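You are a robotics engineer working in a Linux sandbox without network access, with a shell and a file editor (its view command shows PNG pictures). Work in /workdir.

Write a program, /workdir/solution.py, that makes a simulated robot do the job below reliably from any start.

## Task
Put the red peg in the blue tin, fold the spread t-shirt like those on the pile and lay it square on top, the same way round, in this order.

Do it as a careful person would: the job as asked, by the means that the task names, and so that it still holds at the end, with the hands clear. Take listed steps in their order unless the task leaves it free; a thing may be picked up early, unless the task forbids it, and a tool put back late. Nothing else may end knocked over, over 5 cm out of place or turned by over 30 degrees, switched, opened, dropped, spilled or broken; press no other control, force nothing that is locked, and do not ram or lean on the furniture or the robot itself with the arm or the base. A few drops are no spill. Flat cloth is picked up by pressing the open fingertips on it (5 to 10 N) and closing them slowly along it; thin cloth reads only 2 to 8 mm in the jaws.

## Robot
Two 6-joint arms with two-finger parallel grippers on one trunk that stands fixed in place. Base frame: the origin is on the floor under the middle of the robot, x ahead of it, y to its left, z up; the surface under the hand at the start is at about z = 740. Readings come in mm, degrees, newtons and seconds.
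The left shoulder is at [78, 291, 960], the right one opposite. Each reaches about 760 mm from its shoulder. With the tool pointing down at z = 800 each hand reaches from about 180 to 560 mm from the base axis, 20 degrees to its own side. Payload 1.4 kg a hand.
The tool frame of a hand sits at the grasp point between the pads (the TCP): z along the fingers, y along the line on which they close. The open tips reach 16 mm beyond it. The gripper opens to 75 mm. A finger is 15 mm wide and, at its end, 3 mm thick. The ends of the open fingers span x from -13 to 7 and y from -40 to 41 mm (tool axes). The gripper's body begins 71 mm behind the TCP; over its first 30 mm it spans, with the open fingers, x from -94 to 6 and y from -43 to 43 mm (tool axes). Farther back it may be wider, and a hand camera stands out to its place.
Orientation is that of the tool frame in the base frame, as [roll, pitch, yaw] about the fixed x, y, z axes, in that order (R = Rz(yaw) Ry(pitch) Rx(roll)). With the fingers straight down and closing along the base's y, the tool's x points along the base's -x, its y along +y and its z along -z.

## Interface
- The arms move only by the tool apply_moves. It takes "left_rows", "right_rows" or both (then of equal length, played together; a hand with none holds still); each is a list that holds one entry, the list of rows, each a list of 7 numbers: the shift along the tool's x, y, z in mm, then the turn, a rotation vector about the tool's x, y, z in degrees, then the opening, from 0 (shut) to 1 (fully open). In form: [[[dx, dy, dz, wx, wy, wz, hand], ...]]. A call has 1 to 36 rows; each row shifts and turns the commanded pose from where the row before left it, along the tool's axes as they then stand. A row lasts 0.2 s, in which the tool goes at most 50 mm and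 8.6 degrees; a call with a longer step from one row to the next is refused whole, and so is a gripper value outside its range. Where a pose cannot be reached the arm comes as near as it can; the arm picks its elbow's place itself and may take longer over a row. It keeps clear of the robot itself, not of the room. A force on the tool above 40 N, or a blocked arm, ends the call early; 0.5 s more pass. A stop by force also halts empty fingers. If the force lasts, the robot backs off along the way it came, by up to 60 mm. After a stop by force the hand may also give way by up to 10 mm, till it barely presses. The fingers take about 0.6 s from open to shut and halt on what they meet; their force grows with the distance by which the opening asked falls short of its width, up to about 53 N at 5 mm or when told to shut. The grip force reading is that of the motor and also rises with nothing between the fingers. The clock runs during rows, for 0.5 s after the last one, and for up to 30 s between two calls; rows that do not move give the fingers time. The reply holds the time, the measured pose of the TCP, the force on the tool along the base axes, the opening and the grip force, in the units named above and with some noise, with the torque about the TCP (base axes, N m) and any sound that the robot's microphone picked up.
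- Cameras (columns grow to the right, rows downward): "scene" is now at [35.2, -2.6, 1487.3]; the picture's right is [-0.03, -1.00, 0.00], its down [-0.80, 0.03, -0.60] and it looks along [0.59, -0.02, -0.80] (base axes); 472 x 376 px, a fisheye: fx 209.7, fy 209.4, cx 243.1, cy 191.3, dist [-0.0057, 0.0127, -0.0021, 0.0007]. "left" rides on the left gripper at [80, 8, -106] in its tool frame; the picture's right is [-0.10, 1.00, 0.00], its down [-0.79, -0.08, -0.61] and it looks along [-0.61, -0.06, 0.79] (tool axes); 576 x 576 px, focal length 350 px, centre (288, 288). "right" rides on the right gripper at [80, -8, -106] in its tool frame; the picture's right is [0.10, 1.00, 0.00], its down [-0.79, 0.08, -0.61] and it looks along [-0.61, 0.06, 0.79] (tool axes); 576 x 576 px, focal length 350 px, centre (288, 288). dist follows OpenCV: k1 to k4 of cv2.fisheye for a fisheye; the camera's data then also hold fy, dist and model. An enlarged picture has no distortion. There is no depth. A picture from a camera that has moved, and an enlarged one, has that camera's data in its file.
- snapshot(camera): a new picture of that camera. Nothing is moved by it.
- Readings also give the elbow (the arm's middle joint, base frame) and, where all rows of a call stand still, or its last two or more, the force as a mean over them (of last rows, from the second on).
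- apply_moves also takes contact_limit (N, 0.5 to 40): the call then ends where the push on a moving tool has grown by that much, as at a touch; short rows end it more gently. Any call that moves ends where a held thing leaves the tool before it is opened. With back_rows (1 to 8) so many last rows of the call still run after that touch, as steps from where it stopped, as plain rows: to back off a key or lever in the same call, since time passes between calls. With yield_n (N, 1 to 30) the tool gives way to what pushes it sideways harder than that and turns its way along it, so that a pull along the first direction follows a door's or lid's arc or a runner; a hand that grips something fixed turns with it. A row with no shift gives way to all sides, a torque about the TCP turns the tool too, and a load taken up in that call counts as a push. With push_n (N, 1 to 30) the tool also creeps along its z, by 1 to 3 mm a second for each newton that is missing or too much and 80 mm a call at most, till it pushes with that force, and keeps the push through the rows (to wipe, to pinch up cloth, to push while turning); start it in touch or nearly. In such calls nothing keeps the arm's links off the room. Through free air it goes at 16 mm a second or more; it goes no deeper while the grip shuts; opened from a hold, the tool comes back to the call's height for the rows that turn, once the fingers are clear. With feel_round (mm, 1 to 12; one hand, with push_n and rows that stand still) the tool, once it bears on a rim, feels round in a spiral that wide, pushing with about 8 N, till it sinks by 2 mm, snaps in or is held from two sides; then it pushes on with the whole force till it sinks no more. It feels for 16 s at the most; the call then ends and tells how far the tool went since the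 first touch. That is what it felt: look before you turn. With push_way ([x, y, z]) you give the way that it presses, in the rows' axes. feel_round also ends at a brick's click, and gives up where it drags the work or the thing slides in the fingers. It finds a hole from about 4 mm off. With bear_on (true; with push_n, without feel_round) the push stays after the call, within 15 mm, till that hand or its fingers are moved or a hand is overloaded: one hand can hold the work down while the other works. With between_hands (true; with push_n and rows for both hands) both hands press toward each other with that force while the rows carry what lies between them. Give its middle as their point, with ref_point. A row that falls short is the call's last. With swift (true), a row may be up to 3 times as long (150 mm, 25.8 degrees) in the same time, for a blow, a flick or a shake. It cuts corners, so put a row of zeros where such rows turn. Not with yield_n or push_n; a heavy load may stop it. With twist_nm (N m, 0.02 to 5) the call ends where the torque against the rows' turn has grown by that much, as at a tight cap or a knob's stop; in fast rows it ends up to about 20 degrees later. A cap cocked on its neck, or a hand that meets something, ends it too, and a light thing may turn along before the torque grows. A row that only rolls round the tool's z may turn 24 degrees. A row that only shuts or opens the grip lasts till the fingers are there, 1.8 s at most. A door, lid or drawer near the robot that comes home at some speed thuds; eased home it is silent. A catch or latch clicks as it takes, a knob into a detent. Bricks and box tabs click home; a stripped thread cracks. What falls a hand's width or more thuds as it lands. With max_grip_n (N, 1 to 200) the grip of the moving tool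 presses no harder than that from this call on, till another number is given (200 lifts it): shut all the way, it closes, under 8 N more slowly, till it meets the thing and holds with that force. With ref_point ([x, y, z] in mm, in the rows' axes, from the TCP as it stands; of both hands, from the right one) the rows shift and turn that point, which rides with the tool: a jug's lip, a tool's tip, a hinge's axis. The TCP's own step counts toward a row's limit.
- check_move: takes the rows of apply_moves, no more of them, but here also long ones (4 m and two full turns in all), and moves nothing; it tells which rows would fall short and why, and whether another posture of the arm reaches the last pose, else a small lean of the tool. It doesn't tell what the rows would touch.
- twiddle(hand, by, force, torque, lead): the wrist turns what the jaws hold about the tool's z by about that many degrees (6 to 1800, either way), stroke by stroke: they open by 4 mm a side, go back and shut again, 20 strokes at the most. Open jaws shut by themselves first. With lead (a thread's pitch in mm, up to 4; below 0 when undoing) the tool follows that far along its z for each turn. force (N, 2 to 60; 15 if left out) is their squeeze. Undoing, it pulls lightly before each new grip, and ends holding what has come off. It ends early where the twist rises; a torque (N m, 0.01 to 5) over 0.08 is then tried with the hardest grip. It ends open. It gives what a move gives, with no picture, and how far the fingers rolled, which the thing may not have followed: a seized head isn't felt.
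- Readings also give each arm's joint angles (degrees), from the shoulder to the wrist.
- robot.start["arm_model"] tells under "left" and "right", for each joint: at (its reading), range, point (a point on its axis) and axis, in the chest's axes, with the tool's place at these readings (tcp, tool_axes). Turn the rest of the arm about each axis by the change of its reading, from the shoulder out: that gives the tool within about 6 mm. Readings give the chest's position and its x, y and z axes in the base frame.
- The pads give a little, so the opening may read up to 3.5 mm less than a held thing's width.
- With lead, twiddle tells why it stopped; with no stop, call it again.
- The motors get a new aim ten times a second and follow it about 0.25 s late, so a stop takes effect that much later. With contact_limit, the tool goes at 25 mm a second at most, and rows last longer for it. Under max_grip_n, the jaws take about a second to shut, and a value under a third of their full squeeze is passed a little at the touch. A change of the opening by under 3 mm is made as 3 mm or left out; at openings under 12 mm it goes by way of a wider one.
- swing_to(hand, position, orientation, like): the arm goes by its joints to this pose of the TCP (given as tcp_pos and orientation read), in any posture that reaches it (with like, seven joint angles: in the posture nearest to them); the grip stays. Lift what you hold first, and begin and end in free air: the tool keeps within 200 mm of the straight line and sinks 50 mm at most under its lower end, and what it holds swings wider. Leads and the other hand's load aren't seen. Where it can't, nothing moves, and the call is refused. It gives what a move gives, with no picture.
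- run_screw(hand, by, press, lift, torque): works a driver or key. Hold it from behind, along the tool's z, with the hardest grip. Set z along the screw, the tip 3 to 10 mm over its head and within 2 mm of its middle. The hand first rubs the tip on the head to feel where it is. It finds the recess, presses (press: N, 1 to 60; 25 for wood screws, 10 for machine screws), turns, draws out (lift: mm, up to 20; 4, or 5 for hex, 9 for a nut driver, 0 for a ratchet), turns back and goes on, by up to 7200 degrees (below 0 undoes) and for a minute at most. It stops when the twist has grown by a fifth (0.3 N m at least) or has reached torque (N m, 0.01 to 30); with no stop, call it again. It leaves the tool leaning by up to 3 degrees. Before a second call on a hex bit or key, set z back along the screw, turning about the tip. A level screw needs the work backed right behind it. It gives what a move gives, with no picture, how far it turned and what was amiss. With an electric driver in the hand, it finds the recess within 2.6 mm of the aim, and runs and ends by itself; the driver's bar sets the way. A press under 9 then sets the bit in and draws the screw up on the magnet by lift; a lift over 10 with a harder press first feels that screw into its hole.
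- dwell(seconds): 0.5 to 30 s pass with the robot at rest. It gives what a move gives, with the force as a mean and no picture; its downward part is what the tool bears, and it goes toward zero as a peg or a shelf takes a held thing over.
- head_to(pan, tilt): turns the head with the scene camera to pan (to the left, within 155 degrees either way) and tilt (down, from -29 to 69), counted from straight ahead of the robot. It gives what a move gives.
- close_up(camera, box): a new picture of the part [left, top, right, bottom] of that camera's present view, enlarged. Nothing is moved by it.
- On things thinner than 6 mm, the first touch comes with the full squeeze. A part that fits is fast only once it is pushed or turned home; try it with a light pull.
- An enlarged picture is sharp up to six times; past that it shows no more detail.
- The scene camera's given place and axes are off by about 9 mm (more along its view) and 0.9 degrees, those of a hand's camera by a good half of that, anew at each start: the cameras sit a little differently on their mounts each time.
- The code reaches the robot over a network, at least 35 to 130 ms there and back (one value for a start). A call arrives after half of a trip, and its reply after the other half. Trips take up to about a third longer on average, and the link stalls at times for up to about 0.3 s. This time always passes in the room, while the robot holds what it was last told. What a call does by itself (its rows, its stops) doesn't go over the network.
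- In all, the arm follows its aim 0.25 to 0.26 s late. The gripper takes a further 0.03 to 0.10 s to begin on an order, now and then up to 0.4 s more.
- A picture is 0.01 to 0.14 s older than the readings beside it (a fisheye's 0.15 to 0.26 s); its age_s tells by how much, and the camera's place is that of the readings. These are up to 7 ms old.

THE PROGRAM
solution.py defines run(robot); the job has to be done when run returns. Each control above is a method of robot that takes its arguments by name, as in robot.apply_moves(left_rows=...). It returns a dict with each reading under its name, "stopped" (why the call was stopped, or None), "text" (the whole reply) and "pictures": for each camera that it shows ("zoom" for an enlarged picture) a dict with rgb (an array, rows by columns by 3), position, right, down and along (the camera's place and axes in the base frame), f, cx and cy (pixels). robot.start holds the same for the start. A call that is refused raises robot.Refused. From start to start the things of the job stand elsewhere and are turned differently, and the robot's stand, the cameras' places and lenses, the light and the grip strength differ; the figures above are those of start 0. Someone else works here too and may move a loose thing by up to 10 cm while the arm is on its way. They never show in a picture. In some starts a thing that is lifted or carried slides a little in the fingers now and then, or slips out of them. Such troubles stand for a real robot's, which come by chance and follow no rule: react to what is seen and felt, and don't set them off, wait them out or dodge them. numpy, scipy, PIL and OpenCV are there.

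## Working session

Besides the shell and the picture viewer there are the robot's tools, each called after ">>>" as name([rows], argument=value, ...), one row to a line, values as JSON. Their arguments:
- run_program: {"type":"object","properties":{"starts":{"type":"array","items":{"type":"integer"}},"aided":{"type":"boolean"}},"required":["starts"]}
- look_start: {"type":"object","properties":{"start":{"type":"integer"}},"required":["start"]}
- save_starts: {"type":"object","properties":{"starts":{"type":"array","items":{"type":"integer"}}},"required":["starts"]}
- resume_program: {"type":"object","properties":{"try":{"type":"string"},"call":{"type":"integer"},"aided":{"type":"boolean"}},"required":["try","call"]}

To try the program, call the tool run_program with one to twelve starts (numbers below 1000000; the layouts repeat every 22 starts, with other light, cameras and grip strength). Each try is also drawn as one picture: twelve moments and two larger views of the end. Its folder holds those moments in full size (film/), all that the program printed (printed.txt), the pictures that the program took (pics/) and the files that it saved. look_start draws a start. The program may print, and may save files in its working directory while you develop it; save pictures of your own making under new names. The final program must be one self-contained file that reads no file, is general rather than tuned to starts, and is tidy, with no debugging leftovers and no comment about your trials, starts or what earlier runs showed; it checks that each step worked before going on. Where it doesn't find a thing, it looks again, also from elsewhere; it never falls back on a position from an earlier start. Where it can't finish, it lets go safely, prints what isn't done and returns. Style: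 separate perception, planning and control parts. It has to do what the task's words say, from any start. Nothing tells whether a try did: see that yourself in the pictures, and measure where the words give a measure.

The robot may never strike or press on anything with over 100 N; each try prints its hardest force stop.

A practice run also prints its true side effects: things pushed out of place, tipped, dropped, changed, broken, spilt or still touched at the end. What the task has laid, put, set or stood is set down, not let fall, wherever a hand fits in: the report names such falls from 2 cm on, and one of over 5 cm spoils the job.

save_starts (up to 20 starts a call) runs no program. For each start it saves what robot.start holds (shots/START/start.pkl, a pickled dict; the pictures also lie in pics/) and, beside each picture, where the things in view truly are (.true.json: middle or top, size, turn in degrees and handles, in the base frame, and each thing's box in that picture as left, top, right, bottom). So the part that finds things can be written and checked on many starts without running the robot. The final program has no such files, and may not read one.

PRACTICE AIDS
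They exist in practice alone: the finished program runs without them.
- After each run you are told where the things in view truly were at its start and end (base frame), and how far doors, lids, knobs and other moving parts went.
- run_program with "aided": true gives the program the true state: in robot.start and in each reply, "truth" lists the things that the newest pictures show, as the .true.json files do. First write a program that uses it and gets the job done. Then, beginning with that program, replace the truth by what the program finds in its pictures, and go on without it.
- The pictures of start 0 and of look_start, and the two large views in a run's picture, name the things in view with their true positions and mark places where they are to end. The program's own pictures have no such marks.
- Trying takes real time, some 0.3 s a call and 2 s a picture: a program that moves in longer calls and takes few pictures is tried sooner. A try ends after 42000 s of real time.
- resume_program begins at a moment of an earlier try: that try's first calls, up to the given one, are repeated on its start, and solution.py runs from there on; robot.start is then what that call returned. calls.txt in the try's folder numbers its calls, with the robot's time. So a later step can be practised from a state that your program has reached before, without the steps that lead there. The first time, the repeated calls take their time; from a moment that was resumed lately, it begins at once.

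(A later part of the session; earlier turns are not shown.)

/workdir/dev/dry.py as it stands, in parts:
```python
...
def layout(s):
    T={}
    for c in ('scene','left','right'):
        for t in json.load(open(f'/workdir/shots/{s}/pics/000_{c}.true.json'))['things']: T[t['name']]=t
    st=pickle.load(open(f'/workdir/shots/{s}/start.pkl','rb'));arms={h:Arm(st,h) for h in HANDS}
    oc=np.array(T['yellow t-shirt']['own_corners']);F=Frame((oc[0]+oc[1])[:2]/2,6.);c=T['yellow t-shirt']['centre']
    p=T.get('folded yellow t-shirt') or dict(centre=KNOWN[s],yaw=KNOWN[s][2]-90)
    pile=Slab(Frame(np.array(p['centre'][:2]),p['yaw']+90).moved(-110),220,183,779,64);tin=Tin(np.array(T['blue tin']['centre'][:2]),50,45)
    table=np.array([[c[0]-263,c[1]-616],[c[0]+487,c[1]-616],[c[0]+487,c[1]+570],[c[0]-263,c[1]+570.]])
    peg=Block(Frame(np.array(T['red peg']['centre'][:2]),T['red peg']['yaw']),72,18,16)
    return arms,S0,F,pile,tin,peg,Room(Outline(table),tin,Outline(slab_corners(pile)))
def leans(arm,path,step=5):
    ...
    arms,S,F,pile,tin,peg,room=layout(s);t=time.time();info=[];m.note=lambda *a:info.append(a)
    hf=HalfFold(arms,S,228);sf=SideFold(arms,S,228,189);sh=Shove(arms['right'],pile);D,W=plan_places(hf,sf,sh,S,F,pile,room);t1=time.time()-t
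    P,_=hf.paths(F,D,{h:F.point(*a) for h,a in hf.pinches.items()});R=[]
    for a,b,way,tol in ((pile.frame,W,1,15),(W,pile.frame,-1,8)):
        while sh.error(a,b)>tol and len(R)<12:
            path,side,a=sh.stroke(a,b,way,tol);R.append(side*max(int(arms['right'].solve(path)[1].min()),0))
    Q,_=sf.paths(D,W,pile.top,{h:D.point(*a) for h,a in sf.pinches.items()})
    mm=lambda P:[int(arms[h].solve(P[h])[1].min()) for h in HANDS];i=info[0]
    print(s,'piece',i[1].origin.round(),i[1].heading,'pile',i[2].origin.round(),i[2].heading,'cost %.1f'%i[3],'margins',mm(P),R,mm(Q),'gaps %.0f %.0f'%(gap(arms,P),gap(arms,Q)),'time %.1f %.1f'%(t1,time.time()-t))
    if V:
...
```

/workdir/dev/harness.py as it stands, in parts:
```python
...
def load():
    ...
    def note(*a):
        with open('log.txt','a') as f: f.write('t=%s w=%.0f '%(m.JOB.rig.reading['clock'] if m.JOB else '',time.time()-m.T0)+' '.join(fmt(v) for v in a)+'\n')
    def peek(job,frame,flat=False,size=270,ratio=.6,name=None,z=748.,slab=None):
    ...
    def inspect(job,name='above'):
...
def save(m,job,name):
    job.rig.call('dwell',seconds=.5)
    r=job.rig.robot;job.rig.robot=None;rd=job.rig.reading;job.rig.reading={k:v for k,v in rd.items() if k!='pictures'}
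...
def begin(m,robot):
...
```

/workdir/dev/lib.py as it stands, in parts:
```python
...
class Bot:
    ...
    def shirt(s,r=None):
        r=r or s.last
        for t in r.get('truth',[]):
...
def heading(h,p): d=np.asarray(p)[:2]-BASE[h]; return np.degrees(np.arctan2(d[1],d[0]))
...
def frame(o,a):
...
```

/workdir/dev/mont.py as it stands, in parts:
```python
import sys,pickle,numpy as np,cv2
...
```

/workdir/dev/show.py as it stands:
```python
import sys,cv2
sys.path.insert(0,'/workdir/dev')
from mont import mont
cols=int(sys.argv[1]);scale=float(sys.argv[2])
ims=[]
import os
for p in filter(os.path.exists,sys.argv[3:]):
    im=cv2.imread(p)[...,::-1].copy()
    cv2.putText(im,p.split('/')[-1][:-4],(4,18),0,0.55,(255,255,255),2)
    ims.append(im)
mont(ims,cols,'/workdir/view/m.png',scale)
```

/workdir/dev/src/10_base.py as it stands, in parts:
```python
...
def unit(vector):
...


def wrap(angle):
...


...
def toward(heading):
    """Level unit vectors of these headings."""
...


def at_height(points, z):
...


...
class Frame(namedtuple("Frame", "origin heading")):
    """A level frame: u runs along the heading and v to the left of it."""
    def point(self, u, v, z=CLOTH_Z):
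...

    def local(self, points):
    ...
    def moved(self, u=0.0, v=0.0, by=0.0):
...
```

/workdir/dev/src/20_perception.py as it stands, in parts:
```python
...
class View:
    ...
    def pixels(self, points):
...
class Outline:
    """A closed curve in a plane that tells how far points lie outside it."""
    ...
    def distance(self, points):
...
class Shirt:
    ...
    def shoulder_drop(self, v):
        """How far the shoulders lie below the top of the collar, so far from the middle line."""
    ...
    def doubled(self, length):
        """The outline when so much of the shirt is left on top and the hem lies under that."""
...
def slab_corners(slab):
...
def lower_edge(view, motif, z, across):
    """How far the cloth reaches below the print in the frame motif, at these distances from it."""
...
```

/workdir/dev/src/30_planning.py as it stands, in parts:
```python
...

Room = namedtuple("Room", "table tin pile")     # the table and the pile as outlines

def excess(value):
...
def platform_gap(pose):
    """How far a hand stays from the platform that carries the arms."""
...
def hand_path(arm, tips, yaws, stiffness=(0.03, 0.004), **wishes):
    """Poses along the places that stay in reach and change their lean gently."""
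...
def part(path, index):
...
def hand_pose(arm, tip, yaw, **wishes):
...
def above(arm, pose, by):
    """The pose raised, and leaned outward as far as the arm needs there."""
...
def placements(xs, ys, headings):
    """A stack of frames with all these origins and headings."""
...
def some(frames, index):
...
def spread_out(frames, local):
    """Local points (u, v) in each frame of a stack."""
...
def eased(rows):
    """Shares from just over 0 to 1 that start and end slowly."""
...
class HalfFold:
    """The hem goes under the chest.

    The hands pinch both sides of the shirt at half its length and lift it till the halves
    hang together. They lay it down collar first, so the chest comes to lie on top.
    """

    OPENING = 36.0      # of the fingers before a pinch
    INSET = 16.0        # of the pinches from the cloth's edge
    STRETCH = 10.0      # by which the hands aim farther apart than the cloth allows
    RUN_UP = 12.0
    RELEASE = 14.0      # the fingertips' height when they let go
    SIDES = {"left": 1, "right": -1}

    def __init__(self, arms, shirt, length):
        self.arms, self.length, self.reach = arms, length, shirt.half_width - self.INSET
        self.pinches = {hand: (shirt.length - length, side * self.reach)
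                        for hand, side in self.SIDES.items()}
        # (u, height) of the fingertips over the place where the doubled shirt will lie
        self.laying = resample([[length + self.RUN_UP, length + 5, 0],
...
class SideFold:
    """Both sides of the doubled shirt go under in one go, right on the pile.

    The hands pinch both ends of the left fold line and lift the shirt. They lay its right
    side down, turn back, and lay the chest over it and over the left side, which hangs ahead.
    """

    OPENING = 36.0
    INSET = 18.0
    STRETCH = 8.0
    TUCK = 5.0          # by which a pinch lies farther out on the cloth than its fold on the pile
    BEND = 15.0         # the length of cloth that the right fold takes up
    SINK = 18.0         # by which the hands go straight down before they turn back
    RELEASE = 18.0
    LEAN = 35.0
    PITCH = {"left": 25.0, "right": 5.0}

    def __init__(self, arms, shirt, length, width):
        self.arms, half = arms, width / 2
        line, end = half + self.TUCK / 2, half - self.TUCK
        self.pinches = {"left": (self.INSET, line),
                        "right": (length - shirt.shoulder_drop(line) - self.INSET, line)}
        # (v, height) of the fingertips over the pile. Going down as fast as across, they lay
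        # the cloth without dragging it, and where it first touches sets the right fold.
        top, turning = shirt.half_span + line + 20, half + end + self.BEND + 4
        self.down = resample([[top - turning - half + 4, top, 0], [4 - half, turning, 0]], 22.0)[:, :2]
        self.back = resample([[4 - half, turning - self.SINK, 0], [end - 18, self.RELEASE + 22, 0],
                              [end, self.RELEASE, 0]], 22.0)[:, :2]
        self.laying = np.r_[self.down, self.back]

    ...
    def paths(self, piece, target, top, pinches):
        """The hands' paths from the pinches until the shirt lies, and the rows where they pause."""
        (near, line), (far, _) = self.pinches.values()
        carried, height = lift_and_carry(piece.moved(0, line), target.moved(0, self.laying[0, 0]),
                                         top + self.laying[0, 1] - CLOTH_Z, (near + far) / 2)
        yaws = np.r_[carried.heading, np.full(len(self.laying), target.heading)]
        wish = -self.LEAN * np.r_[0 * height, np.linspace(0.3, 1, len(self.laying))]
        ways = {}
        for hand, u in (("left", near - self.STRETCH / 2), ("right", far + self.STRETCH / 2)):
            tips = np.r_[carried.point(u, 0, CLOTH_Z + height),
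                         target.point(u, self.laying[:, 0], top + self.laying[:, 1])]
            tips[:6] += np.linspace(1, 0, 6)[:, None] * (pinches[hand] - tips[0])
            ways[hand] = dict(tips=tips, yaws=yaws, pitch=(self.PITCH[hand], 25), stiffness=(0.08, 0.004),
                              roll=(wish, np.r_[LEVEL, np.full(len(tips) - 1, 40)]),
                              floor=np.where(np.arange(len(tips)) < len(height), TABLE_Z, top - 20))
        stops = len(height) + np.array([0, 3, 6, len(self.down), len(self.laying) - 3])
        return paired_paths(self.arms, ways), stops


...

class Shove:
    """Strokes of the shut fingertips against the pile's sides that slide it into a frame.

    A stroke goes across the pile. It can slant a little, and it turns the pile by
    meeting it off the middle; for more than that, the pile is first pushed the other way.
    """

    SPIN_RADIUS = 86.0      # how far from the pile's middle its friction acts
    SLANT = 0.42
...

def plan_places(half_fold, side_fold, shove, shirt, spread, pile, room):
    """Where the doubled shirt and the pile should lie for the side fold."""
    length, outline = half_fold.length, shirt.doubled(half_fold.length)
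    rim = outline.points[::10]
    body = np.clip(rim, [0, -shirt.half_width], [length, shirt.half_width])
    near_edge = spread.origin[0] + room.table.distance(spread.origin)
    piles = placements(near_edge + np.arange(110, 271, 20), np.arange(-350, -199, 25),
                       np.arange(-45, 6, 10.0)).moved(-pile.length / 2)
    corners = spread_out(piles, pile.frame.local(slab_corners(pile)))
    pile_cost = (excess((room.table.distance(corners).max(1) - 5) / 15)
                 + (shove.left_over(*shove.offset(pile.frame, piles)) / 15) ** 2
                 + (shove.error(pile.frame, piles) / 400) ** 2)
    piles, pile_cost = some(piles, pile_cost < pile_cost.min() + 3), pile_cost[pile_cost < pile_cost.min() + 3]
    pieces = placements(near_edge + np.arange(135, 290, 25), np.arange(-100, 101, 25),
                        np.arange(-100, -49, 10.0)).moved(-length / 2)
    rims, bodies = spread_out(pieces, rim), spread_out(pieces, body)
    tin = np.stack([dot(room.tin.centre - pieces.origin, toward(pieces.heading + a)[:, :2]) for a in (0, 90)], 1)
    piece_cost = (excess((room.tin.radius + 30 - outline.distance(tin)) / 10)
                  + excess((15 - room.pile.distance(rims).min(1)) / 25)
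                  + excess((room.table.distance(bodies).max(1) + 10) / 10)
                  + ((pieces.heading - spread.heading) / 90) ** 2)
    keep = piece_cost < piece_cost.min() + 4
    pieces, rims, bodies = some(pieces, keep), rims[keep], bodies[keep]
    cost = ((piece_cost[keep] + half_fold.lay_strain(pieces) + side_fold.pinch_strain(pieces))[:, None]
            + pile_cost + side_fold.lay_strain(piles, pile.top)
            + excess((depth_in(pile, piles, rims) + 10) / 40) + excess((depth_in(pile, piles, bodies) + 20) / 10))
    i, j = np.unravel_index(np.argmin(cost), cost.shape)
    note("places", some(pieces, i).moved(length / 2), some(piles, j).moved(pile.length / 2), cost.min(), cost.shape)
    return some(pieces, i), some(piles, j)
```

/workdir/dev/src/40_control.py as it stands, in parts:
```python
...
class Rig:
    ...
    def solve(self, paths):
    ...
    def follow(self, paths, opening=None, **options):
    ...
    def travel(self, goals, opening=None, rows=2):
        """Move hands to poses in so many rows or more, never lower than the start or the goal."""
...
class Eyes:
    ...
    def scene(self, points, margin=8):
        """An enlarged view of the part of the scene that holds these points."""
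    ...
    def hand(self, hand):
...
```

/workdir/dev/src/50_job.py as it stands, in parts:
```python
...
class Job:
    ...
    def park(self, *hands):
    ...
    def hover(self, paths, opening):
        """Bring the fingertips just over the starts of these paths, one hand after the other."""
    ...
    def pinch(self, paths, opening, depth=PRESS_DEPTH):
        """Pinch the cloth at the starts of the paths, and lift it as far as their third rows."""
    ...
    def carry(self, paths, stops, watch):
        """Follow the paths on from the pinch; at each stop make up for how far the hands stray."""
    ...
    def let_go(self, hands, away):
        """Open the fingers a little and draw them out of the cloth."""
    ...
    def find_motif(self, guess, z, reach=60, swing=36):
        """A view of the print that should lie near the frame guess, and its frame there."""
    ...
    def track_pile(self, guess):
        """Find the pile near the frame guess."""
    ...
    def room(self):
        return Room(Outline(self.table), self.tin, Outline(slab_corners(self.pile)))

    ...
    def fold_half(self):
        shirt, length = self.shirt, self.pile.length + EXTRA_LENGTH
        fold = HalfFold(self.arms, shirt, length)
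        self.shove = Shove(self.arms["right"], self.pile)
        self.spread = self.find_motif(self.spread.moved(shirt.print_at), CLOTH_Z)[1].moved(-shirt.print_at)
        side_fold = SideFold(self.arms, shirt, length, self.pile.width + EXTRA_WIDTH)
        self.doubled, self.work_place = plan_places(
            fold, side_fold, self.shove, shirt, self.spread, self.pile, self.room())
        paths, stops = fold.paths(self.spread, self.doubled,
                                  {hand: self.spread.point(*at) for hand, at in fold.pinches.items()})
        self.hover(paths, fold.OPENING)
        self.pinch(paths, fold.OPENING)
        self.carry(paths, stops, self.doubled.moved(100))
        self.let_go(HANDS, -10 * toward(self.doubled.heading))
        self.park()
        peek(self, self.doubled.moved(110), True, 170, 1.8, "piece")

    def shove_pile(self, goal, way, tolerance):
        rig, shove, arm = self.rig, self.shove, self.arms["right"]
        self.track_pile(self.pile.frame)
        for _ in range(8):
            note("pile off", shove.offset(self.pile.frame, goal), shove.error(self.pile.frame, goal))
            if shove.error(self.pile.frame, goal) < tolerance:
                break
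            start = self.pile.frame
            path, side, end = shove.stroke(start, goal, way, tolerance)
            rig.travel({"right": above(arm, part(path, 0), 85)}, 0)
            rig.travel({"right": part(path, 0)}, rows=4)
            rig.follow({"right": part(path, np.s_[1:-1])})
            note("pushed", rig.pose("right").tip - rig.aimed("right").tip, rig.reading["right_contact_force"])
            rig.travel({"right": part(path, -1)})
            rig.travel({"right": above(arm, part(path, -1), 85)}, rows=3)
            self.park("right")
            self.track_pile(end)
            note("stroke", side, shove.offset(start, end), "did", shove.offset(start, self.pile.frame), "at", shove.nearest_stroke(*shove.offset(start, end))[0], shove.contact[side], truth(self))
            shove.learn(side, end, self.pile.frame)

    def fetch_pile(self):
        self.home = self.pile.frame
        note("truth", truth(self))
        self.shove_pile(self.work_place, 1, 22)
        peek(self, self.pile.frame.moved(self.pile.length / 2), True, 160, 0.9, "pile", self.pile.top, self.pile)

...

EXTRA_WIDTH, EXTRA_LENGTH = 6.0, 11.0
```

View /workdir/view/m.png

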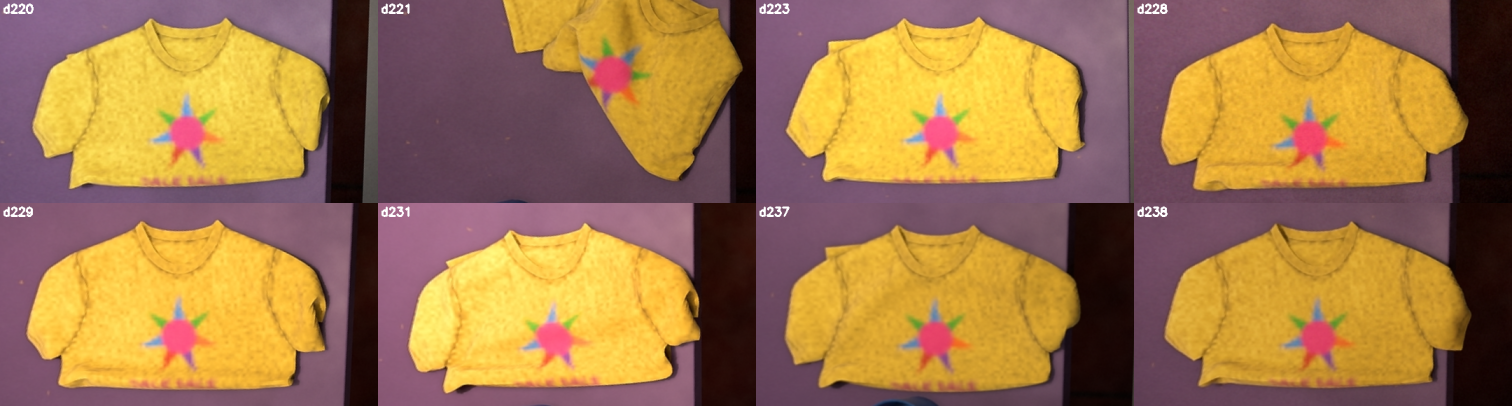

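```bash
cd /workdir; L=""; for s in 229 238 223 231; do cp runs/018_start$s/above.png view/a$s.png; cp runs/018_start$s/packet.png view/p$s.png; done; python3 dev/show.py 4 1.15 view/a229.png view/a238.png view/a223.png view/a231.png view/p229.png view/p238.png view/p223.png view/p231.png; for s in 238; do sed -n '/doubled/,/packet/p' runs/018_start$s/log.txt | grep carried | cut -d' ' -f3- ; done;  for s in 228 237; do echo == $s; grep -E "stroke|pushed" runs/018_start$s/log.txt | cut -d' ' -f3- | sed 's/ 7[57][01].0//g; s/\.0\b//g' | paste - - | cut -c1-190; done
```

```text
carried {l:([5.2 0.5] -7.9 2.00) r:([ 0.9 -1.4] -8.1 4.4)}
carried {l:([ 2.4 -1.9] -2.85 2.00) r:([-2.5  2.1] 3.4 4.4)}
carried {l:([1.2 0.5] -0.52 2.00) r:([-3.7  4.8] -5.0 4.2)}
carried {l:([-0.7  3.5] -5.8 2.00) r:([-3.6 -5.2] 1.46 4.2)}
carried {l:([-0.1  1.2] 5.2 2.00) r:([-3.8  1.6] 0.83 4.0)}
carried {l:([ 0.3 -2.4] 7.6 2.00) r:([-3.1 -6.8] 6.3 4.0)}
== 228
pushed [ 0.7 -3.4 -3.5] (3.9 -3.9 -1.00)	stroke 1 (-48.1 120 0.12) did (-35.1 125.2 0.19) at 43.4 89.6 ((479 -411 -12) (487 -422 -15))
pushed [ 1.3 -2.9 -2.9] (3.5 -2.80 -1.60)	stroke 1 (-47.3 113 0.07) did (-32.4 114.4 0.05) at 42 92.6 ((468 -293 -9) (476 -304 -11))
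pushed [ 2.2 -0.4 -3.5] (6 -3.2 -2.40)	stroke 1 (-25.1 59.7 0.05) did (-15.9 60.5 0.10) at 44.4 93.9 ()
pushed [ 2.4  3.4 -3. ] (5.6 4.1 -2.30)	stroke -1 (-16.4 -39.2 -0.03) did (-10.7 -35.6 -0.07) at 43.1 89.6 ((445 -265 -7) (453 -276 -10))
pushed [ 1.9 -2.  -2.9] (4.8 -2.00 -0.80)	stroke 1 (-14.9 35.6 0.03) did (-9.2 34 0.07) at 43.5 94 ((438 -231 -3))
pushed [ 2.9  5.  -4.2] (-4.8 0.00 1.00)	stroke -1 (36 -120 -0.14) did (23.3 -117.2 -0.50) at -18.4 85.6 ()
pushed [ 1.8  7.  -6.1] (5.1 1.20 -2.20)	stroke -1 (43.6 -103.9 0.10) did (33.4 -100.7 -0.08) at -44.4 93.4 ()
pushed [-0.6  6.  -5.2] (4.4 1.30 -1.80)	stroke -1 (21.9 -52.1 0.23) did (18.2 -48.1 0.23) at -69.7 93.5 ((409 -500 -25))
pushed [-0.5 -2.6 -6. ] (3.4 -4 -2.80)	stroke 1 (37.8 90 -0.00) did (20.9 89.6 0.34) at -38 91.9 ((446 -426 -5))
pushed [ 1.7  6.5 -3.7] (-5.4 1.10 1.70)	stroke -1 (31.9 -75.9 -0.23) did (10.7 -67.6 -0.43) at -15.2 89.1 ()
pushed [ 1.4 -1.4 -4.2] (-4.6 2.30 0.00)	stroke 1 (25 59.5 0.03) did (10.8 51.6 0.25) at -33.4 99.4 ((467 -446 -15))
pushed [ 1.4  4.5 -3.3] (-6.9 0.60 2.10)	stroke -1 (25.6 -62 -0.11) did (10.3 -61.4 -0.29) at -23.4 87.7 ()
pushed [-0.8  0.  -3.1] (-5.5 4.1 0.20)	stroke 1 (16.7 39.8 0.05) did (6.5 35.8 0.17) at -28.1 95 ((477 -472 -22))
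== 237
pushed [-1.  -1.7 -3.4] (2.20 -3.9 -2.20)	stroke 1 (-37.5 120 -0.26) did (-22.6 119.5 -0.48) at 14.5 97.5 ((476 -489 -15) (481 -506 -15))
pushed [-0.4 -0.7 -3.7] (3 -3.4 -1.20)	stroke 1 (-41.1 97.9 -0.09) did (-32.4 96.7 -0.14) at 34 105.3 ((477 -387 -23) (479 -399 -23))
pushed [ 2.2  2.4 -4.4] (5.2 0.10 -2.00)	stroke -1 (-27.7 -66 -0.00) did (-15.1 -51.1 0.01) at 41.2 97.5 ((443 -428 -22) (449 -436 -23))
pushed [ 0.3 -2.7 -4.1] (3.9 -4.4 -1.10)	stroke 1 (-27.6 65.8 -0.01) did (-17.9 57.2 0.01) at 39.4 105.5 ((448 -369 -22) (453 -376 -23))
pushed [ 1.1 -1.4 -4.5] (4.6 -3.7 -2.50)	stroke 1 (-18.7 44.5 -0.03) did (-15.2 43.9 -0.01) at 35.4 96.6 ((450 -322 -22) (456 -328 -23))
pushed [ 0.6  6.1 -6.1] (5 1.80 -2.20)	stroke -1 (30.9 -120 0.26) did (33.8 -125 0.09) at -41 82.7 ((442 -450 -15))
pushed [-2.5  4.2 -5.8] (4.3 0.40 -1.50)	stroke -1 (40.8 -97.7 0.33) did (38.3 -99.5 0.19) at -65.4 89.7 ((469 -559 -2.00))
pushed [-1.4 -3.  -3.1] (-4.3 5 2.00)	stroke 1 (11.9 28.2 0.10) did (6.4 16.5 0.09) at -13.8 95.9 ((466 -539 4) (479 -538 4))
pushed [-3.4  5.5 -4.8] (-3.6 2.80 3.5)	stroke -1 (24.8 -66.5 0.22) did (18 -66.6 0.07) at -60.9 93.1 ((486 -604 9) (498 -600 10))
pushed [  0.2 -10.5  -2. ] (4.3 -6.8 -1.50)	stroke 1 (10 25.3 0.13) did (10.9 27.4 0.13) at -1.82 84.4 ((491 -577 16) (503 -583 15))
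pushed [ 1.9  5.8 -4.6] (-5 2.50 1.80)	stroke -1 (-1.07 -26.4 0.02) did (-6.2 -24.7 -0.09) at -2.28 94 ((490 -601 11) (501 -599 12))
pushed [ -1.5 -13.1  -3.9] (2.80 -5 0.70)	stroke 1 (6.4 18.9 0.11) did (5.9 19.9 0.07) at 9.7 86.4 ((492 -581 14) (503 -590 15))
pushed [ 1.7  4.5 -3.4] (-2.40 1.90 1.40)	stroke -1 (-0.40 -21.6 0.05) did (-5 -22.5 -0.06) at -14.6 92.1 ((491 -604 11) (503 -604 14))
```

View /workdir/view/m.png

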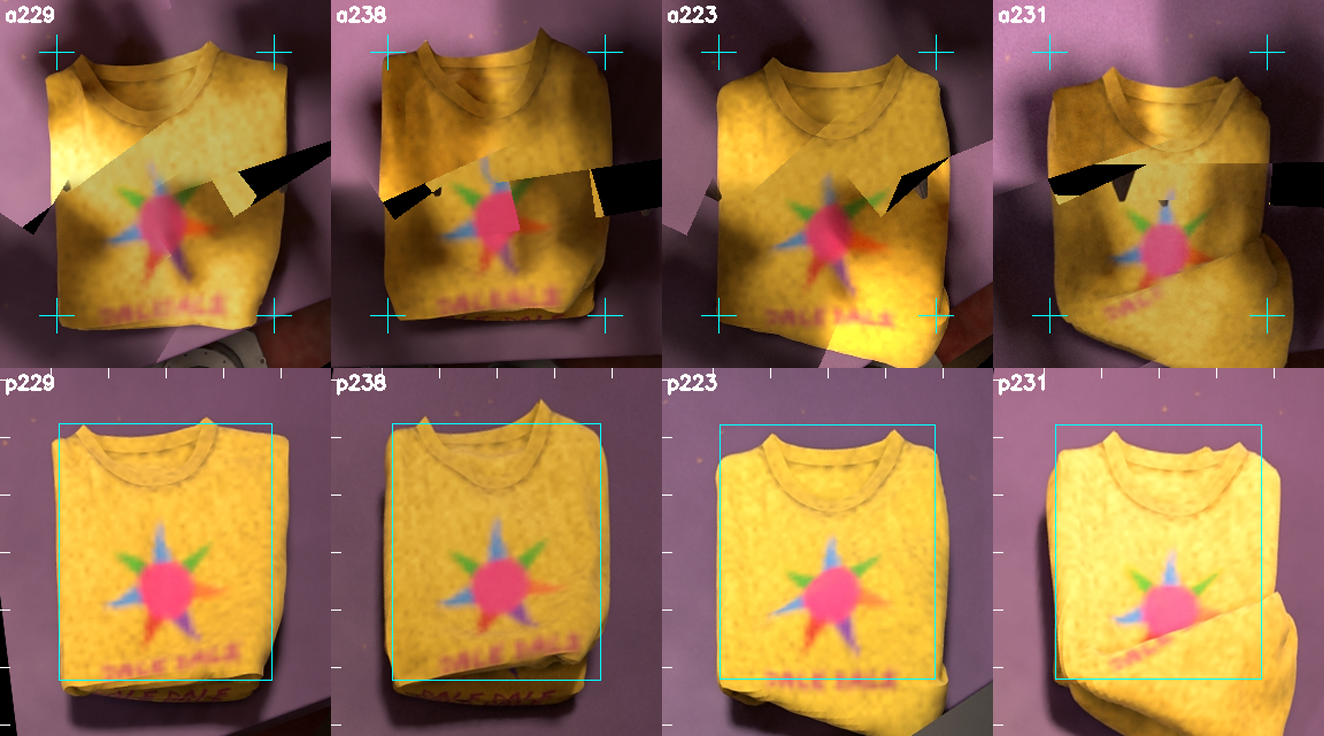

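```bash
cd /workdir; cat > dev/fitpush.py <<'E'
import re,glob,numpy as np
from scipy.optimize import least_squares
D=[]
for f in glob.glob('/workdir/runs/01[89]_*/log.txt')+glob.glob('/workdir/runs/02*/log.txt'):
    packet=False;good=True
    for l in open(f):
        if 'packet print' in l: packet=True;good=re.search(r'start(\d+)',f).group(1) not in ('220','223','228','231','237')
        g=re.search(r'stroke (\S+) \((.*?)\) did \((.*?)\) at (\S+) (\S+)',l)
        if g and good: D.append([float(g[1]),*map(float,g[2].split()),*map(float,g[3].split()),float(g[4]),float(g[5]),packet,'018_' in f])
D=np.array(D);D=D[abs(D[:,2])>25]
def sim(x,D):
    mu,rho,u0,u1,d=x;s=D[:,0];n=60;z=np.zeros(len(D),complex);th=np.zeros(len(D));uc=np.where(D[:,9],u1,u0);z+=uc;r=D[:,7]-uc-1j*s*d
    def P(t):
        c=(D[:,1]+1j*D[:,2])*t*np.exp(1j*D[:,3]*np.where(D[:,10],1,t)/2);return c+(D[:,7]-1j*s*d)*np.exp(1j*D[:,3]*t)
    for k in range(n):
        vp=(P((k+1)/n)-P(k/n))*np.exp(-1j*th);x_,y_=r.real,r.imag;den=rho**2+x_**2+y_**2
        v=(((rho**2+x_**2)*vp.real+x_*y_*vp.imag)+1j*(x_*y_*vp.real+(rho**2+y_**2)*vp.imag))/den
        f=np.clip(v.real/np.maximum(v.imag*s,1e-6),-mu,mu)+1j*s;w=(x_*f.imag-y_*f.real)/rho**2;vc=f+1j*w*r;a=vp.imag/vc.imag
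        z+=a*f*np.exp(1j*th);th+=a*w;r=r+(vp-a*vc).real
    c=(z-uc*np.exp(1j*th))*np.exp(-1j*th/2);return c.real,c.imag,th
def res(x):
    a,b,t=sim(x,D);k=D[:,5]/D[:,2];return np.r_[a*k-D[:,4],110*(t*k-D[:,6])]
r=least_squares(res,[.35,85,0,0,95],loss='soft_l1',f_scale=3);e=res(r.x).reshape(2,-1);print(len(D),int(D[:,9].sum()),r.x.round(2),'rms along, ends',e.std(1).round(1),np.median(abs(e),1).round(1))
E
python3 dev/fitpush.py; for s in 229 238; do echo == $s; grep -E "stroke" runs/018_start$s/log.txt | cut -d' ' -f3- | sed 's/ 7[57][01].0//g; s/\.0\b//g' | cut -c1-90; done; ls runs/018_start238/ck*; grep -n "dwell" runs/018_start238/calls.txt | tail -6
```

```text
39 7 [  0.27  55.42  -9.6   -1.4  143.46] rms along, ends [4.1 5.3] [2.  3.2]
== 229
stroke 1 (-31.5 102.5 -0.40) did (-19.4 97.7 -0.50) at -0.58 92.6 ((388 -296 -16) (396 -30
stroke 1 (-22.5 53.6 -0.12) did (-18.5 55.5 -0.09) at 22.2 92.9 ((388 -239 -21) (394 -245 
stroke -1 (7.7 -97.8 0.38) did (5.9 -85.3 0.46) at -36 92.6 ((392 -331 5) (406 -332 3))
stroke -1 (-3.8 -65.9 0.13) did (-3.2 -69.1 0.08) at -8.9 80.4 ((406 -400 10) (419 -397 8)
stroke 1 (1.03 3.1 0.04) did (-1.39 11.6 0.12) at 73.6 94.6 ((402 -391 17) (414 -389 15))
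stroke -1 (2.35 -8.6 -0.08) did (1.43 -5.7 -0.06) at 42 83.5 ((404 -395 13) (417 -391 12))
== 238
stroke 1 (-50.4 120 0.04) did (-40 124.6 0.03) at 40.7 90.7 ((493 -345 -7) (502 -358 -10))
stroke 1 (-33.8 80.4 0.03) did (-23.7 78.6 0.03) at 41.3 95.4 ((478 -264 -5))
stroke -1 (-17.7 -42.1 0.01) did (-9.4 -36 -0.01) at 36.8 90.7 ((465 -299 -6) (474 -309 -8
stroke 1 (-34.2 81.3 0.03) did (-24.1 80.1 0.06) at 40.8 93.4 ((446 -218 -3))
stroke -1 (31.5 -120 -0.05) did (24.1 -116.3 -0.19) at -20.6 84.5 ((465 -332 -14) (473 -34
stroke -1 (37 -88.2 0.05) did (30.9 -88.5 -0.01) at -42.4 83.7 ((484 -424 -15) (492 -432 -
stroke 1 (12 28.6 0.03) did (8.2 30.5 0.11) at -30.2 91.5 ((495 -396 -8) (504 -408 -10))
stroke -1 (22.7 -77.6 -0.02) did (9.6 -73.7 -0.05) at -24.6 85 ((500 -469 -11) (509 -479 -
stroke 1 (10.5 25 0.02) did (6 21.4 0.07) at -32.3 94 ((507 -449 -7) (516 -459 -9))
stroke -1 (7.6 -25.3 -0.05) did (1.74 -25.6 -0.05) at -14 81.4 ((508 -474 -10) (517 -485 -
runs/018_start238/ck_fetchpile_250.2.pkl
runs/018_start238/ck_foldhalf_192.1.pkl
runs/018_start238/ck_foldsides_318.9.pkl
runs/018_start238/ck_getready_129.4.pkl
runs/018_start238/ck_pegtotin_150.4.pkl
runs/018_start238/ck_returnpile_400.2.pkl
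108:108 150.4 s dwell
122:122 192.1 s dwell
158:158 250.2 s dwell
177:177 300.8 s dwell
191:191 318.9 s dwell
242:242 400.2 s dwell
```

```bash
cd /workdir; python3 - <<'E'
def sub(s,a,b,new):
    i=s.index(a);j=s.index(b,i) if b else len(s)
    return s[:i]+new+s[j:]
p='/workdir/dev/src/30_planning.py';s=open(p).read()
s=sub(s,'class Shove:','def plan_places','''def advanced(frames, along, across, angle):
    """Frames after an arc with this chord and this turn in radians."""
    half = np.degrees(angle) / 2
    return frames.moved(0 * half, 0 * half, half).moved(along, across, half)


def arc_between(start, end):
    angle = wrap(end.heading - start.heading)
    along, across = (dot(end.origin - start.origin, toward(start.heading + angle / 2 + a)[..., :2]) for a in (0, 90))
    return along, across, np.radians(angle)


class Shove:
    """Strokes of the shut fingertips against the pile's sides that slide it over the table.

    A stroke drives the pile across itself. It can slant only a little, but it steers by
    meeting the pile off its middle, so a few strokes reach any place, as a car is parked.
    Frames lie at the pile's middle.
    """

    SPIN_RADIUS = 84.0      # how far from the pile's middle its friction acts
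    SLANT = 0.17            # more, and the fingers slip along the side
    RUN_UP = 38.0
    HEIGHT = 14.0
    LEAN = {1: 18.0, -1: 27.0}      # by the way of the stroke: 1 to the left, -1 to the right

    def __init__(self, arm, slab, near_edge):
        self.arm, self.end, self.half = arm, slab.length / 2, slab.width / 2
        self.farthest, self.nearest = self.end - 40, near_edge + self.end - 10
        self.contact = {1: self.half, -1: self.half - 4}    # how far out the fingers meet the pile

    def turn_of(self, place, along, across):
        return (place * across + np.sign(across) * self.half * along) / self.SPIN_RADIUS ** 2

    def nearest_stroke(self, along, across, angle):
        """The fingers' place along the side, and the arc that a stroke can give, for a wished arc."""
        across = np.copysign(np.maximum(abs(across), 0.1), across)
        along = np.clip(along, -self.SLANT * abs(across), self.SLANT * abs(across))
        place = (angle - self.turn_of(0, along, across)) * self.SPIN_RADIUS ** 2 / across
        return np.clip(place, -self.farthest, self.farthest), along, across

    def error(self, start, goal):
        """About how far the pile's corners are from their places."""
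        along, across, angle = arc_between(start, goal)
        return np.hypot(along, abs(across) + self.end * abs(angle))

    def first_stroke(self, start, goal, way, tolerance):
        """The first of the best three strokes or fewer; none goes past the goal along the way."""
        place, slant, across = (a.ravel() for a in np.meshgrid(
            np.linspace(-1, 1, 11) * self.farthest, [-self.SLANT, 0, self.SLANT],
            np.outer([-1, 1], [10, 20, 32, 45, 60, 80, 100, 125])))
        options = np.c_[np.zeros(3), [place, slant * abs(across), across]]
        options = options[:, abs(self.turn_of(*options)) < 0.55]
        arcs = options[1], options[2], self.turn_of(*options)

        def effort(place, along, across):
            return (across != 0) * (1 + (across / 150) ** 2 + (self.turn_of(place, along, across) / 0.5) ** 2)

        def trespass(frames):
            return (excess(way * (frames.origin[..., 1] - goal.origin[1]) / 8 - 1)
                    + excess((self.nearest - frames.origin[..., 0]) / 8))

        first = advanced(start, *arcs)
        second = advanced(Frame(first.origin[:, None], first.heading[:, None]), *arcs)
        along, across, angle = arc_between(second, goal)
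        last = self.nearest_stroke(along, across, angle)
        missed = np.hypot(along - last[1], self.end * (angle - self.turn_of(*last)))
        cost = ((effort(*options) + trespass(first))[:, None] + effort(*options) + trespass(second)
                + effort(*last) + (across / 75) ** 2 + 2 * (missed / tolerance) ** 2)
        i, j = np.unravel_index(np.argmin(cost), cost.shape)
        return options[:, i or j] if i or j else np.array([part[0, 0] for part in last])

    def path(self, start, place, along, across):
        """The hand's path for a stroke, run-up and retreat included, and where it leaves the pile."""
        side = int(np.sign(across))
        shares = np.r_[0, 0, 0, 0, eased(int(abs(across) / 11) + 2), 1]
        frames = advanced(start, *np.outer([along, across, self.turn_of(place, along, across)], shares))
        out = np.full(len(shares), self.contact[side])
        out[:4] = out[0] + np.array([1, 0.55, 0.2, 0]) * (self.half + self.RUN_UP - out[0])
        out[-1] += 25
        tips = frames.point(place, -side * out, TABLE_Z + self.HEIGHT)
        return hand_path(self.arm, tips, frames.heading, stiffness=(0.3, 0.3), pitch=(5, 25),
                         roll=(side * self.LEAN[side], 6), floor=TABLE_Z - 10), some(frames, -1)

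    def learn(self, across, expected, found):
        """Take it that the fingers met the pile about as much too late as it fell short."""
        side = int(np.sign(across))
        self.contact[side] -= 0.6 * np.clip(side * arc_between(found, expected)[1], -15, 15)


''')
s=s.replace("def plan_places(half_fold, side_fold, shove, shirt, spread, pile, room):","def plan_places(half_fold, side_fold, shirt, spread, pile, room):")
s=sub(s,"    near_edge = spread.origin[0]","    pieces = placements",'''    piles = placements(room.near_edge + np.arange(120, 271, 20), np.arange(-350, -199, 25), np.arange(-45, 6, 10.0))
    along, across, angle = arc_between(pile.frame.moved(pile.length / 2), piles)
    piles = piles.moved(-pile.length / 2)
    corners = spread_out(piles, pile.frame.local(slab_corners(pile)))
    pile_cost = (excess((room.table.distance(corners).max(1) - 5) / 15) + (across / 400) ** 2
                 + (2.2 * along / np.maximum(abs(across), 100)) ** 2 + (angle / 1.0) ** 2)
    piles, pile_cost = some(piles, pile_cost < pile_cost.min() + 3), pile_cost[pile_cost < pile_cost.min() + 3]
''')
s=s.replace("placements(near_edge + np.arange(135","placements(room.near_edge + np.arange(135")
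s=s.replace('Room = namedtuple("Room", "table tin pile")     #','Room = namedtuple("Room", "table near_edge tin pile")   #')
s=s.replace('''        self.pinches = {"left": (self.INSET, line),
                        "right": (length - shirt.shoulder_drop(line) - self.INSET, line)}''','''        hem = shirt.length - length - HalfFold.BEND
        self.pinches = {"left": (self.INSET, line - self.SKEW / 2),
                        "right": (min(length - shirt.shoulder_drop(line), hem) - self.INSET, line + self.SKEW / 2)}''')
s=s.replace("    INSET = 18.0\n    STRETCH = 8.0","    INSET = 22.0\n    SKEW = 0.0\n    STRETCH = 8.0")
s=s.replace("    RUN_UP = 12.0\n","    BEND = 20.0         # the length of cloth that the fold takes up\n    RUN_UP = 12.0\n")
s=s.replace("""        (near, line), (far, _) = self.pinches.values()
""","""        (near, far), line = (at[0] for at in self.pinches.values()), self.line
""").replace("        line, end = half + self.TUCK / 2, half - self.TUCK\n","        line, end = half + self.TUCK / 2, half - self.TUCK\n        self.line = line\n")
open(p,'w').write(s)

p='/workdir/dev/src/50_job.py';s=open(p).read()
s=sub(s,"    def shove_pile","    def fetch_pile",'''    def shove_pile(self, goal, way, tolerance):
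        rig, arm, middle = self.rig, self.arms["right"], self.pile.length / 2
        shove, goal = Shove(arm, self.pile, self.room().near_edge), goal.moved(middle)
        self.track_pile(self.pile.frame)
        for _ in range(10):
            start = self.pile.frame.moved(middle)
            if shove.error(start, goal) < tolerance:
                break
            stroke = shove.first_stroke(start, goal, way, tolerance)
            path, end = shove.path(start, *stroke)
            rig.travel({"right": above(arm, part(path, 0), 85)}, 0)
            rig.travel({"right": part(path, 0)}, rows=4)
            rig.follow({"right": part(path, np.s_[1:])})
            rig.travel({"right": above(arm, part(path, -1), 85)}, rows=3)
            self.park("right")
            self.track_pile(end.moved(-middle))
            note("stroke", int(np.sign(stroke[2])), arc_between(start, end), "did", arc_between(start, self.pile.frame.moved(middle)), "at", stroke[0], shove.contact[np.sign(stroke[2])], "left", shove.error(self.pile.frame.moved(middle), goal))
            shove.learn(stroke[2], end, self.pile.frame.moved(middle))

''')
s=s.replace("        self.shove = Shove(self.arms[\"right\"], self.pile)\n","").replace("fold, side_fold, self.shove, shirt","fold, side_fold, shirt")
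s=s.replace("return Room(Outline(self.table), self.tin, Outline(slab_corners(self.pile)))","table = Outline(self.table)\n        near_edge = self.spread.origin[0] + table.distance(self.spread.origin)\n        return Room(table, near_edge, self.tin, Outline(slab_corners(self.pile)))")
s=s.replace("EXTRA_WIDTH, EXTRA_LENGTH = 6.0, 11.0","EXTRA_WIDTH, EXTRA_LENGTH = 6.0, 4.0")
open(p,'w').write(s)

p='/workdir/dev/dry.py';s=open(p).read()
s=s.replace("Room(Outline(table),tin,","Room(Outline(table),table[0,0],tin,").replace("sh=Shove(arms['right'],pile);D,W=plan_places(hf,sf,sh,S","sh=Shove(arms['right'],pile,room.near_edge);D,W=plan_places(hf,sf,S").replace("228","225")
s=s.replace("((pile.frame,W,1,15),(W,pile.frame,-1,8))","((pile.frame.moved(110),W.moved(110),1,20),(W.moved(110),pile.frame.moved(110),-1,9))").replace("path,side,a=sh.stroke(a,b,way,tol);R.append(side*max(int(arms['right'].solve(path)[1].min()),0))","k=sh.first_stroke(a,b,way,tol);path,a=sh.path(a,*k);a=a.moved(*np.random.randn(3)*[.04,.03,.03]*abs(k[2]));R.append('%d%s'%(k[2],'!'*int(arms['right'].solve(path)[1].min()<0 or platform_gap(path).min()<8)))")
s=s.replace("mm(P),R,","mm(P),' '.join(R),")
open(p,'w').write(s)
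E
timeout 560 python3 dev/dry.py $(seq 0 19) | cut -d' ' -f1-40 | sed 's/margins//; s/time.*//'
```

```text
0 piece [448.   0.] -90.0 pile [ 398. -250.] -15.0 cost 4.4  [11, 10] 125 100 34 -100 -125 -34 [6, 5] gaps 34 35 
1 piece [448. -25.] -90.0 pile [ 418. -275.] -15.0 cost 5.1  [10, 10] 125 125 37 -125 -125 -37 [4, 7] gaps 38 30 
2 piece [448.   0.] -90.0 pile [ 458. -250.] -15.0 cost 5.1  [11, 10] 100 125 23 -80 -125 -48 [4, 7] gaps 33 35 
3 piece [448.   0.] -90.0 pile [ 368. -275.] -25.0 cost 4.2  [11, 9] 100 100 44 -100 -100 -36 [7, 8] gaps 33 33 
4 piece [473. -25.] -90.0 pile [ 428. -275.] -5.0 cost 6.8  [7, 8] 125 125 45 -125 -125 -50 [7, 6] gaps 36 36 
5 piece [448.   0.] -90.0 pile [ 458. -250.] -15.0 cost 5.5  [7, 10] 125 100 60 32 -125 -125 -45 -22 [4, 7] gaps 38 35 
6 piece [448.   0.] -90.0 pile [ 418. -250.] -15.0 cost 4.4  [11, 11] 125 62 -80 -80 -30 [6, 6] gaps 33 34 
7 piece [448.   0.] -90.0 pile [ 408. -250.] -15.0 cost 4.7  [11, 9] 125 125 26 -100 -125 -44 [7, 7] gaps 33 35 
8 piece [473.   0.] -90.0 pile [ 468. -250.] -5.0 cost 6.6  [7, 8] 125 125 57 -125 -125 -41 [4, 7] gaps 38 34 
9 piece [448.   0.] -90.0 pile [ 398. -250.] -15.0 cost 4.3  [11, 11] 125 22 -100 -48 [6, 5] gaps 34 35 
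10 piece [473.   0.] -90.0 pile [ 408. -225.] -5.0 cost 5.6  [10, 10] 125 100 45 -125 -125 -17 [7, 6] gaps 38 35 
11 piece [448. -75.] -90.0 pile [ 428. -325.] -5.0 cost 8.6  [9, 9] 100 125 27 -125 -100 -33 [5, 8] gaps 33 30 
12 piece [448. -25.] -90.0 pile [ 418. -275.] -15.0 cost 5.0  [10, 10] 125 125 32 -10 -125 -125 -46 [4, 7] gaps 38 30 
13 piece [448.   0.] -90.0 pile [ 438. -250.] -15.0 cost 5.1  [11, 10] 125 125 21 -125 -125 -20 [7, 7] gaps 33 35 
14 piece [473.   0.] -90.0 pile [ 408. -225.] -5.0 cost 5.6  [7, 8] 125 80 100 20 -125 -80 -100 -11 [6, 6] gaps 37 36 
15 piece [473. -25.] -90.0 pile [ 428. -275.] -5.0 cost 7.0  [7, 8] 125 100 80 14 -125 -100 -80 -22 [7, 7] gaps 36 35 
16 piece [448. -25.] -90.0 pile [ 418. -275.] -15.0 cost 5.1  [10, 10] 125 125 41 -125 -125 -50 [4, 7] gaps 38 30 
17 piece [448. -50.] -90.0 pile [ 428. -300.] 5.0 cost 7.9  [9, 9] 125 125 62 -125 -125 -60 [7, 7] gaps 34 30 
18 piece [473.   0.] -90.0 pile [ 468. -250.] -15.0 cost 6.1  [11, 12] 80 80 28 -60 -80 -42 [7, 6] gaps 37 38 
19 piece [473.   0.] -90.0 pile [ 408. -225.] -5.0 cost 5.7  [7, 8] 125 100 80 20 -125 -80 -100 -18 [6, 6] gaps 37 36 
```

```bash
cd /workdir; cat > solution.py <<'E'
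import sys; sys.path.insert(0,'/workdir/dev')
from harness import *
def run(robot):
    m=load();job,_=begin(m,robot);rig=job.rig;UP=m.UP
    try:
        if _=='foldhalf':
            job.work_place=m.Frame(np.array([468.,-250]),-15.).moved(-110);job.fetch_pile();save(m,job,'fetchpile')
        shirt,z=job.shirt,m.CLOTH_Z+3;chest=shirt.length-shirt.print_at
        view,motif=job.find_motif(job.doubled.moved(job.pile.length-chest),z)
        below=m.lower_edge(view,motif,z,np.r_[65:100:5]);D,length=motif.moved(-below),below+chest
        fold=m.SideFold(job.arms,shirt,length,job.pile.width+6);target=job.pile.frame.moved((job.pile.length-length)/2)
        paths,stops=fold.paths(D,target,job.pile.top,{h:D.point(*at) for h,at in fold.pinches.items()});m.note(fold.pinches,length)
        job.hover(paths,fold.OPENING);job.pinch(paths,fold.OPENING)
        top=int(np.argmax(paths['left'].tip[:,2]>paths['left'].tip[:,2].max()-.5))+1
        def face(name):
            a,b=(rig.pose(h).tip for h in m.HANDS);e=m.unit(m.at_height(b-a,0));U,H=np.meshgrid(np.arange(-80,260.),np.arange(30,-400,-1.))
            P=a+U[...,None]*e+H[...,None]*UP;view=job.eyes.scene(P[::100,::100].reshape(-1,3),10);uv=np.float32(view.pixels(P)-.5);rgb=cv2.remap(m.LAST,uv[...,0],uv[...,1],1)
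            for p in (a,b): cv2.drawMarker(rgb,(int(80+(p-a)@e),int(30-(p-a)[2])),(0,255,255),0,14)
            cv2.imwrite(name+'.png',rgb[...,::-1])
        def go(i,P=paths): rig.follow({h:m.part(p,i) for h,p in P.items()})
        go(np.s_[3:top]);face('face1');go(np.s_[top:top+4]);face('face2');go(np.s_[top+4:stops[0]])
        n=len(paths['left'].tip);first=stops[0]
        for k,tilt in enumerate((0,0,14)):
            P={}
            for h,sg in (('left',.5),('right',-.5)):
                p=m.part(paths[h],np.s_[first-3:]);a=np.clip((np.arange(first-3,n)-stops[3])/(n-1-stops[3]),0,1)[:,None]*np.pi/2
                P[h]=p._replace(tip=p.tip+sg*tilt*(np.cos(a)*UP+np.sin(a)*m.toward(target.heading+90)))
            if k: go(np.s_[-2:1:-1],P)
            job.carry(P,stops[1:]-first+3,target)
            v,f=job.find_motif(target.moved(below),job.pile.top+30)
            m.peek(job,job.pile.frame.moved(job.pile.length/2),True,160,.9,'held%d'%k,job.pile.top+22,job.pile)
        job.let_go(m.HANDS,0*UP);job.park();job.find_motif(target.moved(below),job.pile.top+30)
        m.peek(job,job.pile.frame.moved(job.pile.length/2),True,160,.9,'packet',job.pile.top+22,job.pile)
        m.inspect(job)
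        F=job.pile.frame.moved(110);arm=job.arms['right']
        for name,yaw,pt in (('sideR',job.pile.frame.heading-75,F.point(0,-190,775)),('sideF',job.pile.frame.heading,F.point(170,0,800))):
            try:
                pose=m.hand_pose(arm,pt,yaw,pitch=(-15,10),roll=(0,5));rig.travel({'right':m.above(arm,pose,90)},75);rig.travel({'right':pose});job.eyes.hand('right');cv2.imwrite(name+'.png',m.LAST[...,::-1]);rig.travel({'right':m.above(arm,pose,90)})
            except m.Trouble as e: m.note(name,e)
    except Exception as e:
        m.note(traceback.format_exc());print('FAILED',repr(e)[:300])
E
sed -i 's/^        j=pickle.load(open(f,.rb.));d=/        j=pickle.load(open(f,"rb"));d=/' dev/harness.py; cat runs/018_start238/calls.txt | sed -n 122p
```

```text
122 192.1 s dwell
```

>>> resume_program(try="018_start238", call=122, aided=true)

```text
start 238: the program ran to its end; ended at 336 s after 80 calls; force stops 0; side effects: shirt pile was pushed out of place; picture: runs/019_start238/film.png
truly, at the start (base frame, mm): red peg middle [373.0, 135.0, 748.0], turned 14.0 degrees; blue tin inside top [386.0, 256.0, 744.0], turned -5.0 degrees; yellow t-shirt middle [551.0, -89.0, 742.0], its own corners (two of the hem, then the upper outer ends) [[303.0, 52.0, 742.0], [338.0, -279.0, 742.0], [692.0, -328.0, 743.0], [639.0, 174.0, 743.0]], the middle of its top edge [753.0, -68.0, 742.0], 100% lying open; blue tin middle [386.0, 256.0, 763.0], turned -95.0 degrees
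truly, at the end (base frame, mm): red peg middle [390.0, 255.0, 752.0], turned -6.0 degrees; blue tin inside top [386.0, 256.0, 744.0], turned -5.0 degrees; yellow t-shirt middle [491.0, -240.0, 796.0], its own corners (two of the hem, then the upper outer ends) [[588.0, -231.0, 783.0], [559.0, -265.0, 784.0], [528.0, -228.0, 782.0], [495.0, -277.0, 799.0]], the middle of its top edge [607.0, -268.0, 782.0], 29% lying open; folded yellow t-shirt middle [496.0, -245.0, 771.0], turned -105.0 degrees; folded yellow t-shirt middle [504.0, -253.0, 750.0], turned -107.0 degrees; blue tin middle [386.0, 256.0, 763.0], turned -95.0 degrees
```

```bash
cd /workdir; d=runs/019_start238; grep -v carried $d/log.txt | cut -d' ' -f2- | cut -c1-240; python3 - <<'E'
import cv2
for n in ('sideR','sideF'):
    im=cv2.imread(f'/workdir/runs/019_start238/{n}.png')
    if im is not None: cv2.imwrite(f'/workdir/view/{n}.png',cv2.resize(im[:430],(340,254)))
E
python3 dev/show.py 5 0.95 $d/face1.png $d/face2.png $d/held0.png $d/held1.png $d/held2.png $d/packet.png $d/above.png view/sideR.png view/sideF.png
```

```text
w=0 resumed /workdir/runs/018_start238/ck_foldhalf_192.1.pkl 0.00
w=2 truth ((515.0 -473.0 771.0 -9.0) (523.0 -488.0 750.0 -12.0))
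w=3 motif [0. 0.] 0.00 0.94
w=35 motif [ 4.  -5.9] 2.50 0.95
w=35 stroke 1 (-17.0 100.0 0.19) did (-10.6 96.8 0.23) at 28.7 90.7 left 174.5
w=65 motif [12.  3.] -3.0 0.95
w=65 stroke 1 (-17.0 100.0 -0.02) did (-7.7 100.2 -0.07) at 14.4 88.4 left 66.5
w=91 motif [ 3. -3.] -1.00 0.96
w=91 stroke 1 (-5.9 35.0 -0.25) did (-3.7 30.7 -0.27) at -35.3 88.9 left 18.5
w=95 checkpoint fetchpile
w=96 motif [-4.  4.] 1.00 0.97
w=97 {l:(22.0 96.2) r:(176.0 96.2)} 230.0
w=157 hover {l:[ 1.7 -0.2  0.5] r:[-0.2  0.1  8.3]}
w=175 pressed {l:([ 0.8 -0.5 13. ] 8.0) r:([ 1.   4.7 14.7] 7.4)}
w=447 pinched {l:([-0.9  0.1 -2.2] 3.0) r:([ 0.5  2.4 -0.4] 8.0)}
w=872 motif [15.  4.] 2.00 0.86
w=1234 motif [15.7  3.7] 4.0 0.85
w=1569 motif [11.  9.] -0.50 0.83
w=1637 motif [10.   6.1] -1.50 0.95
```

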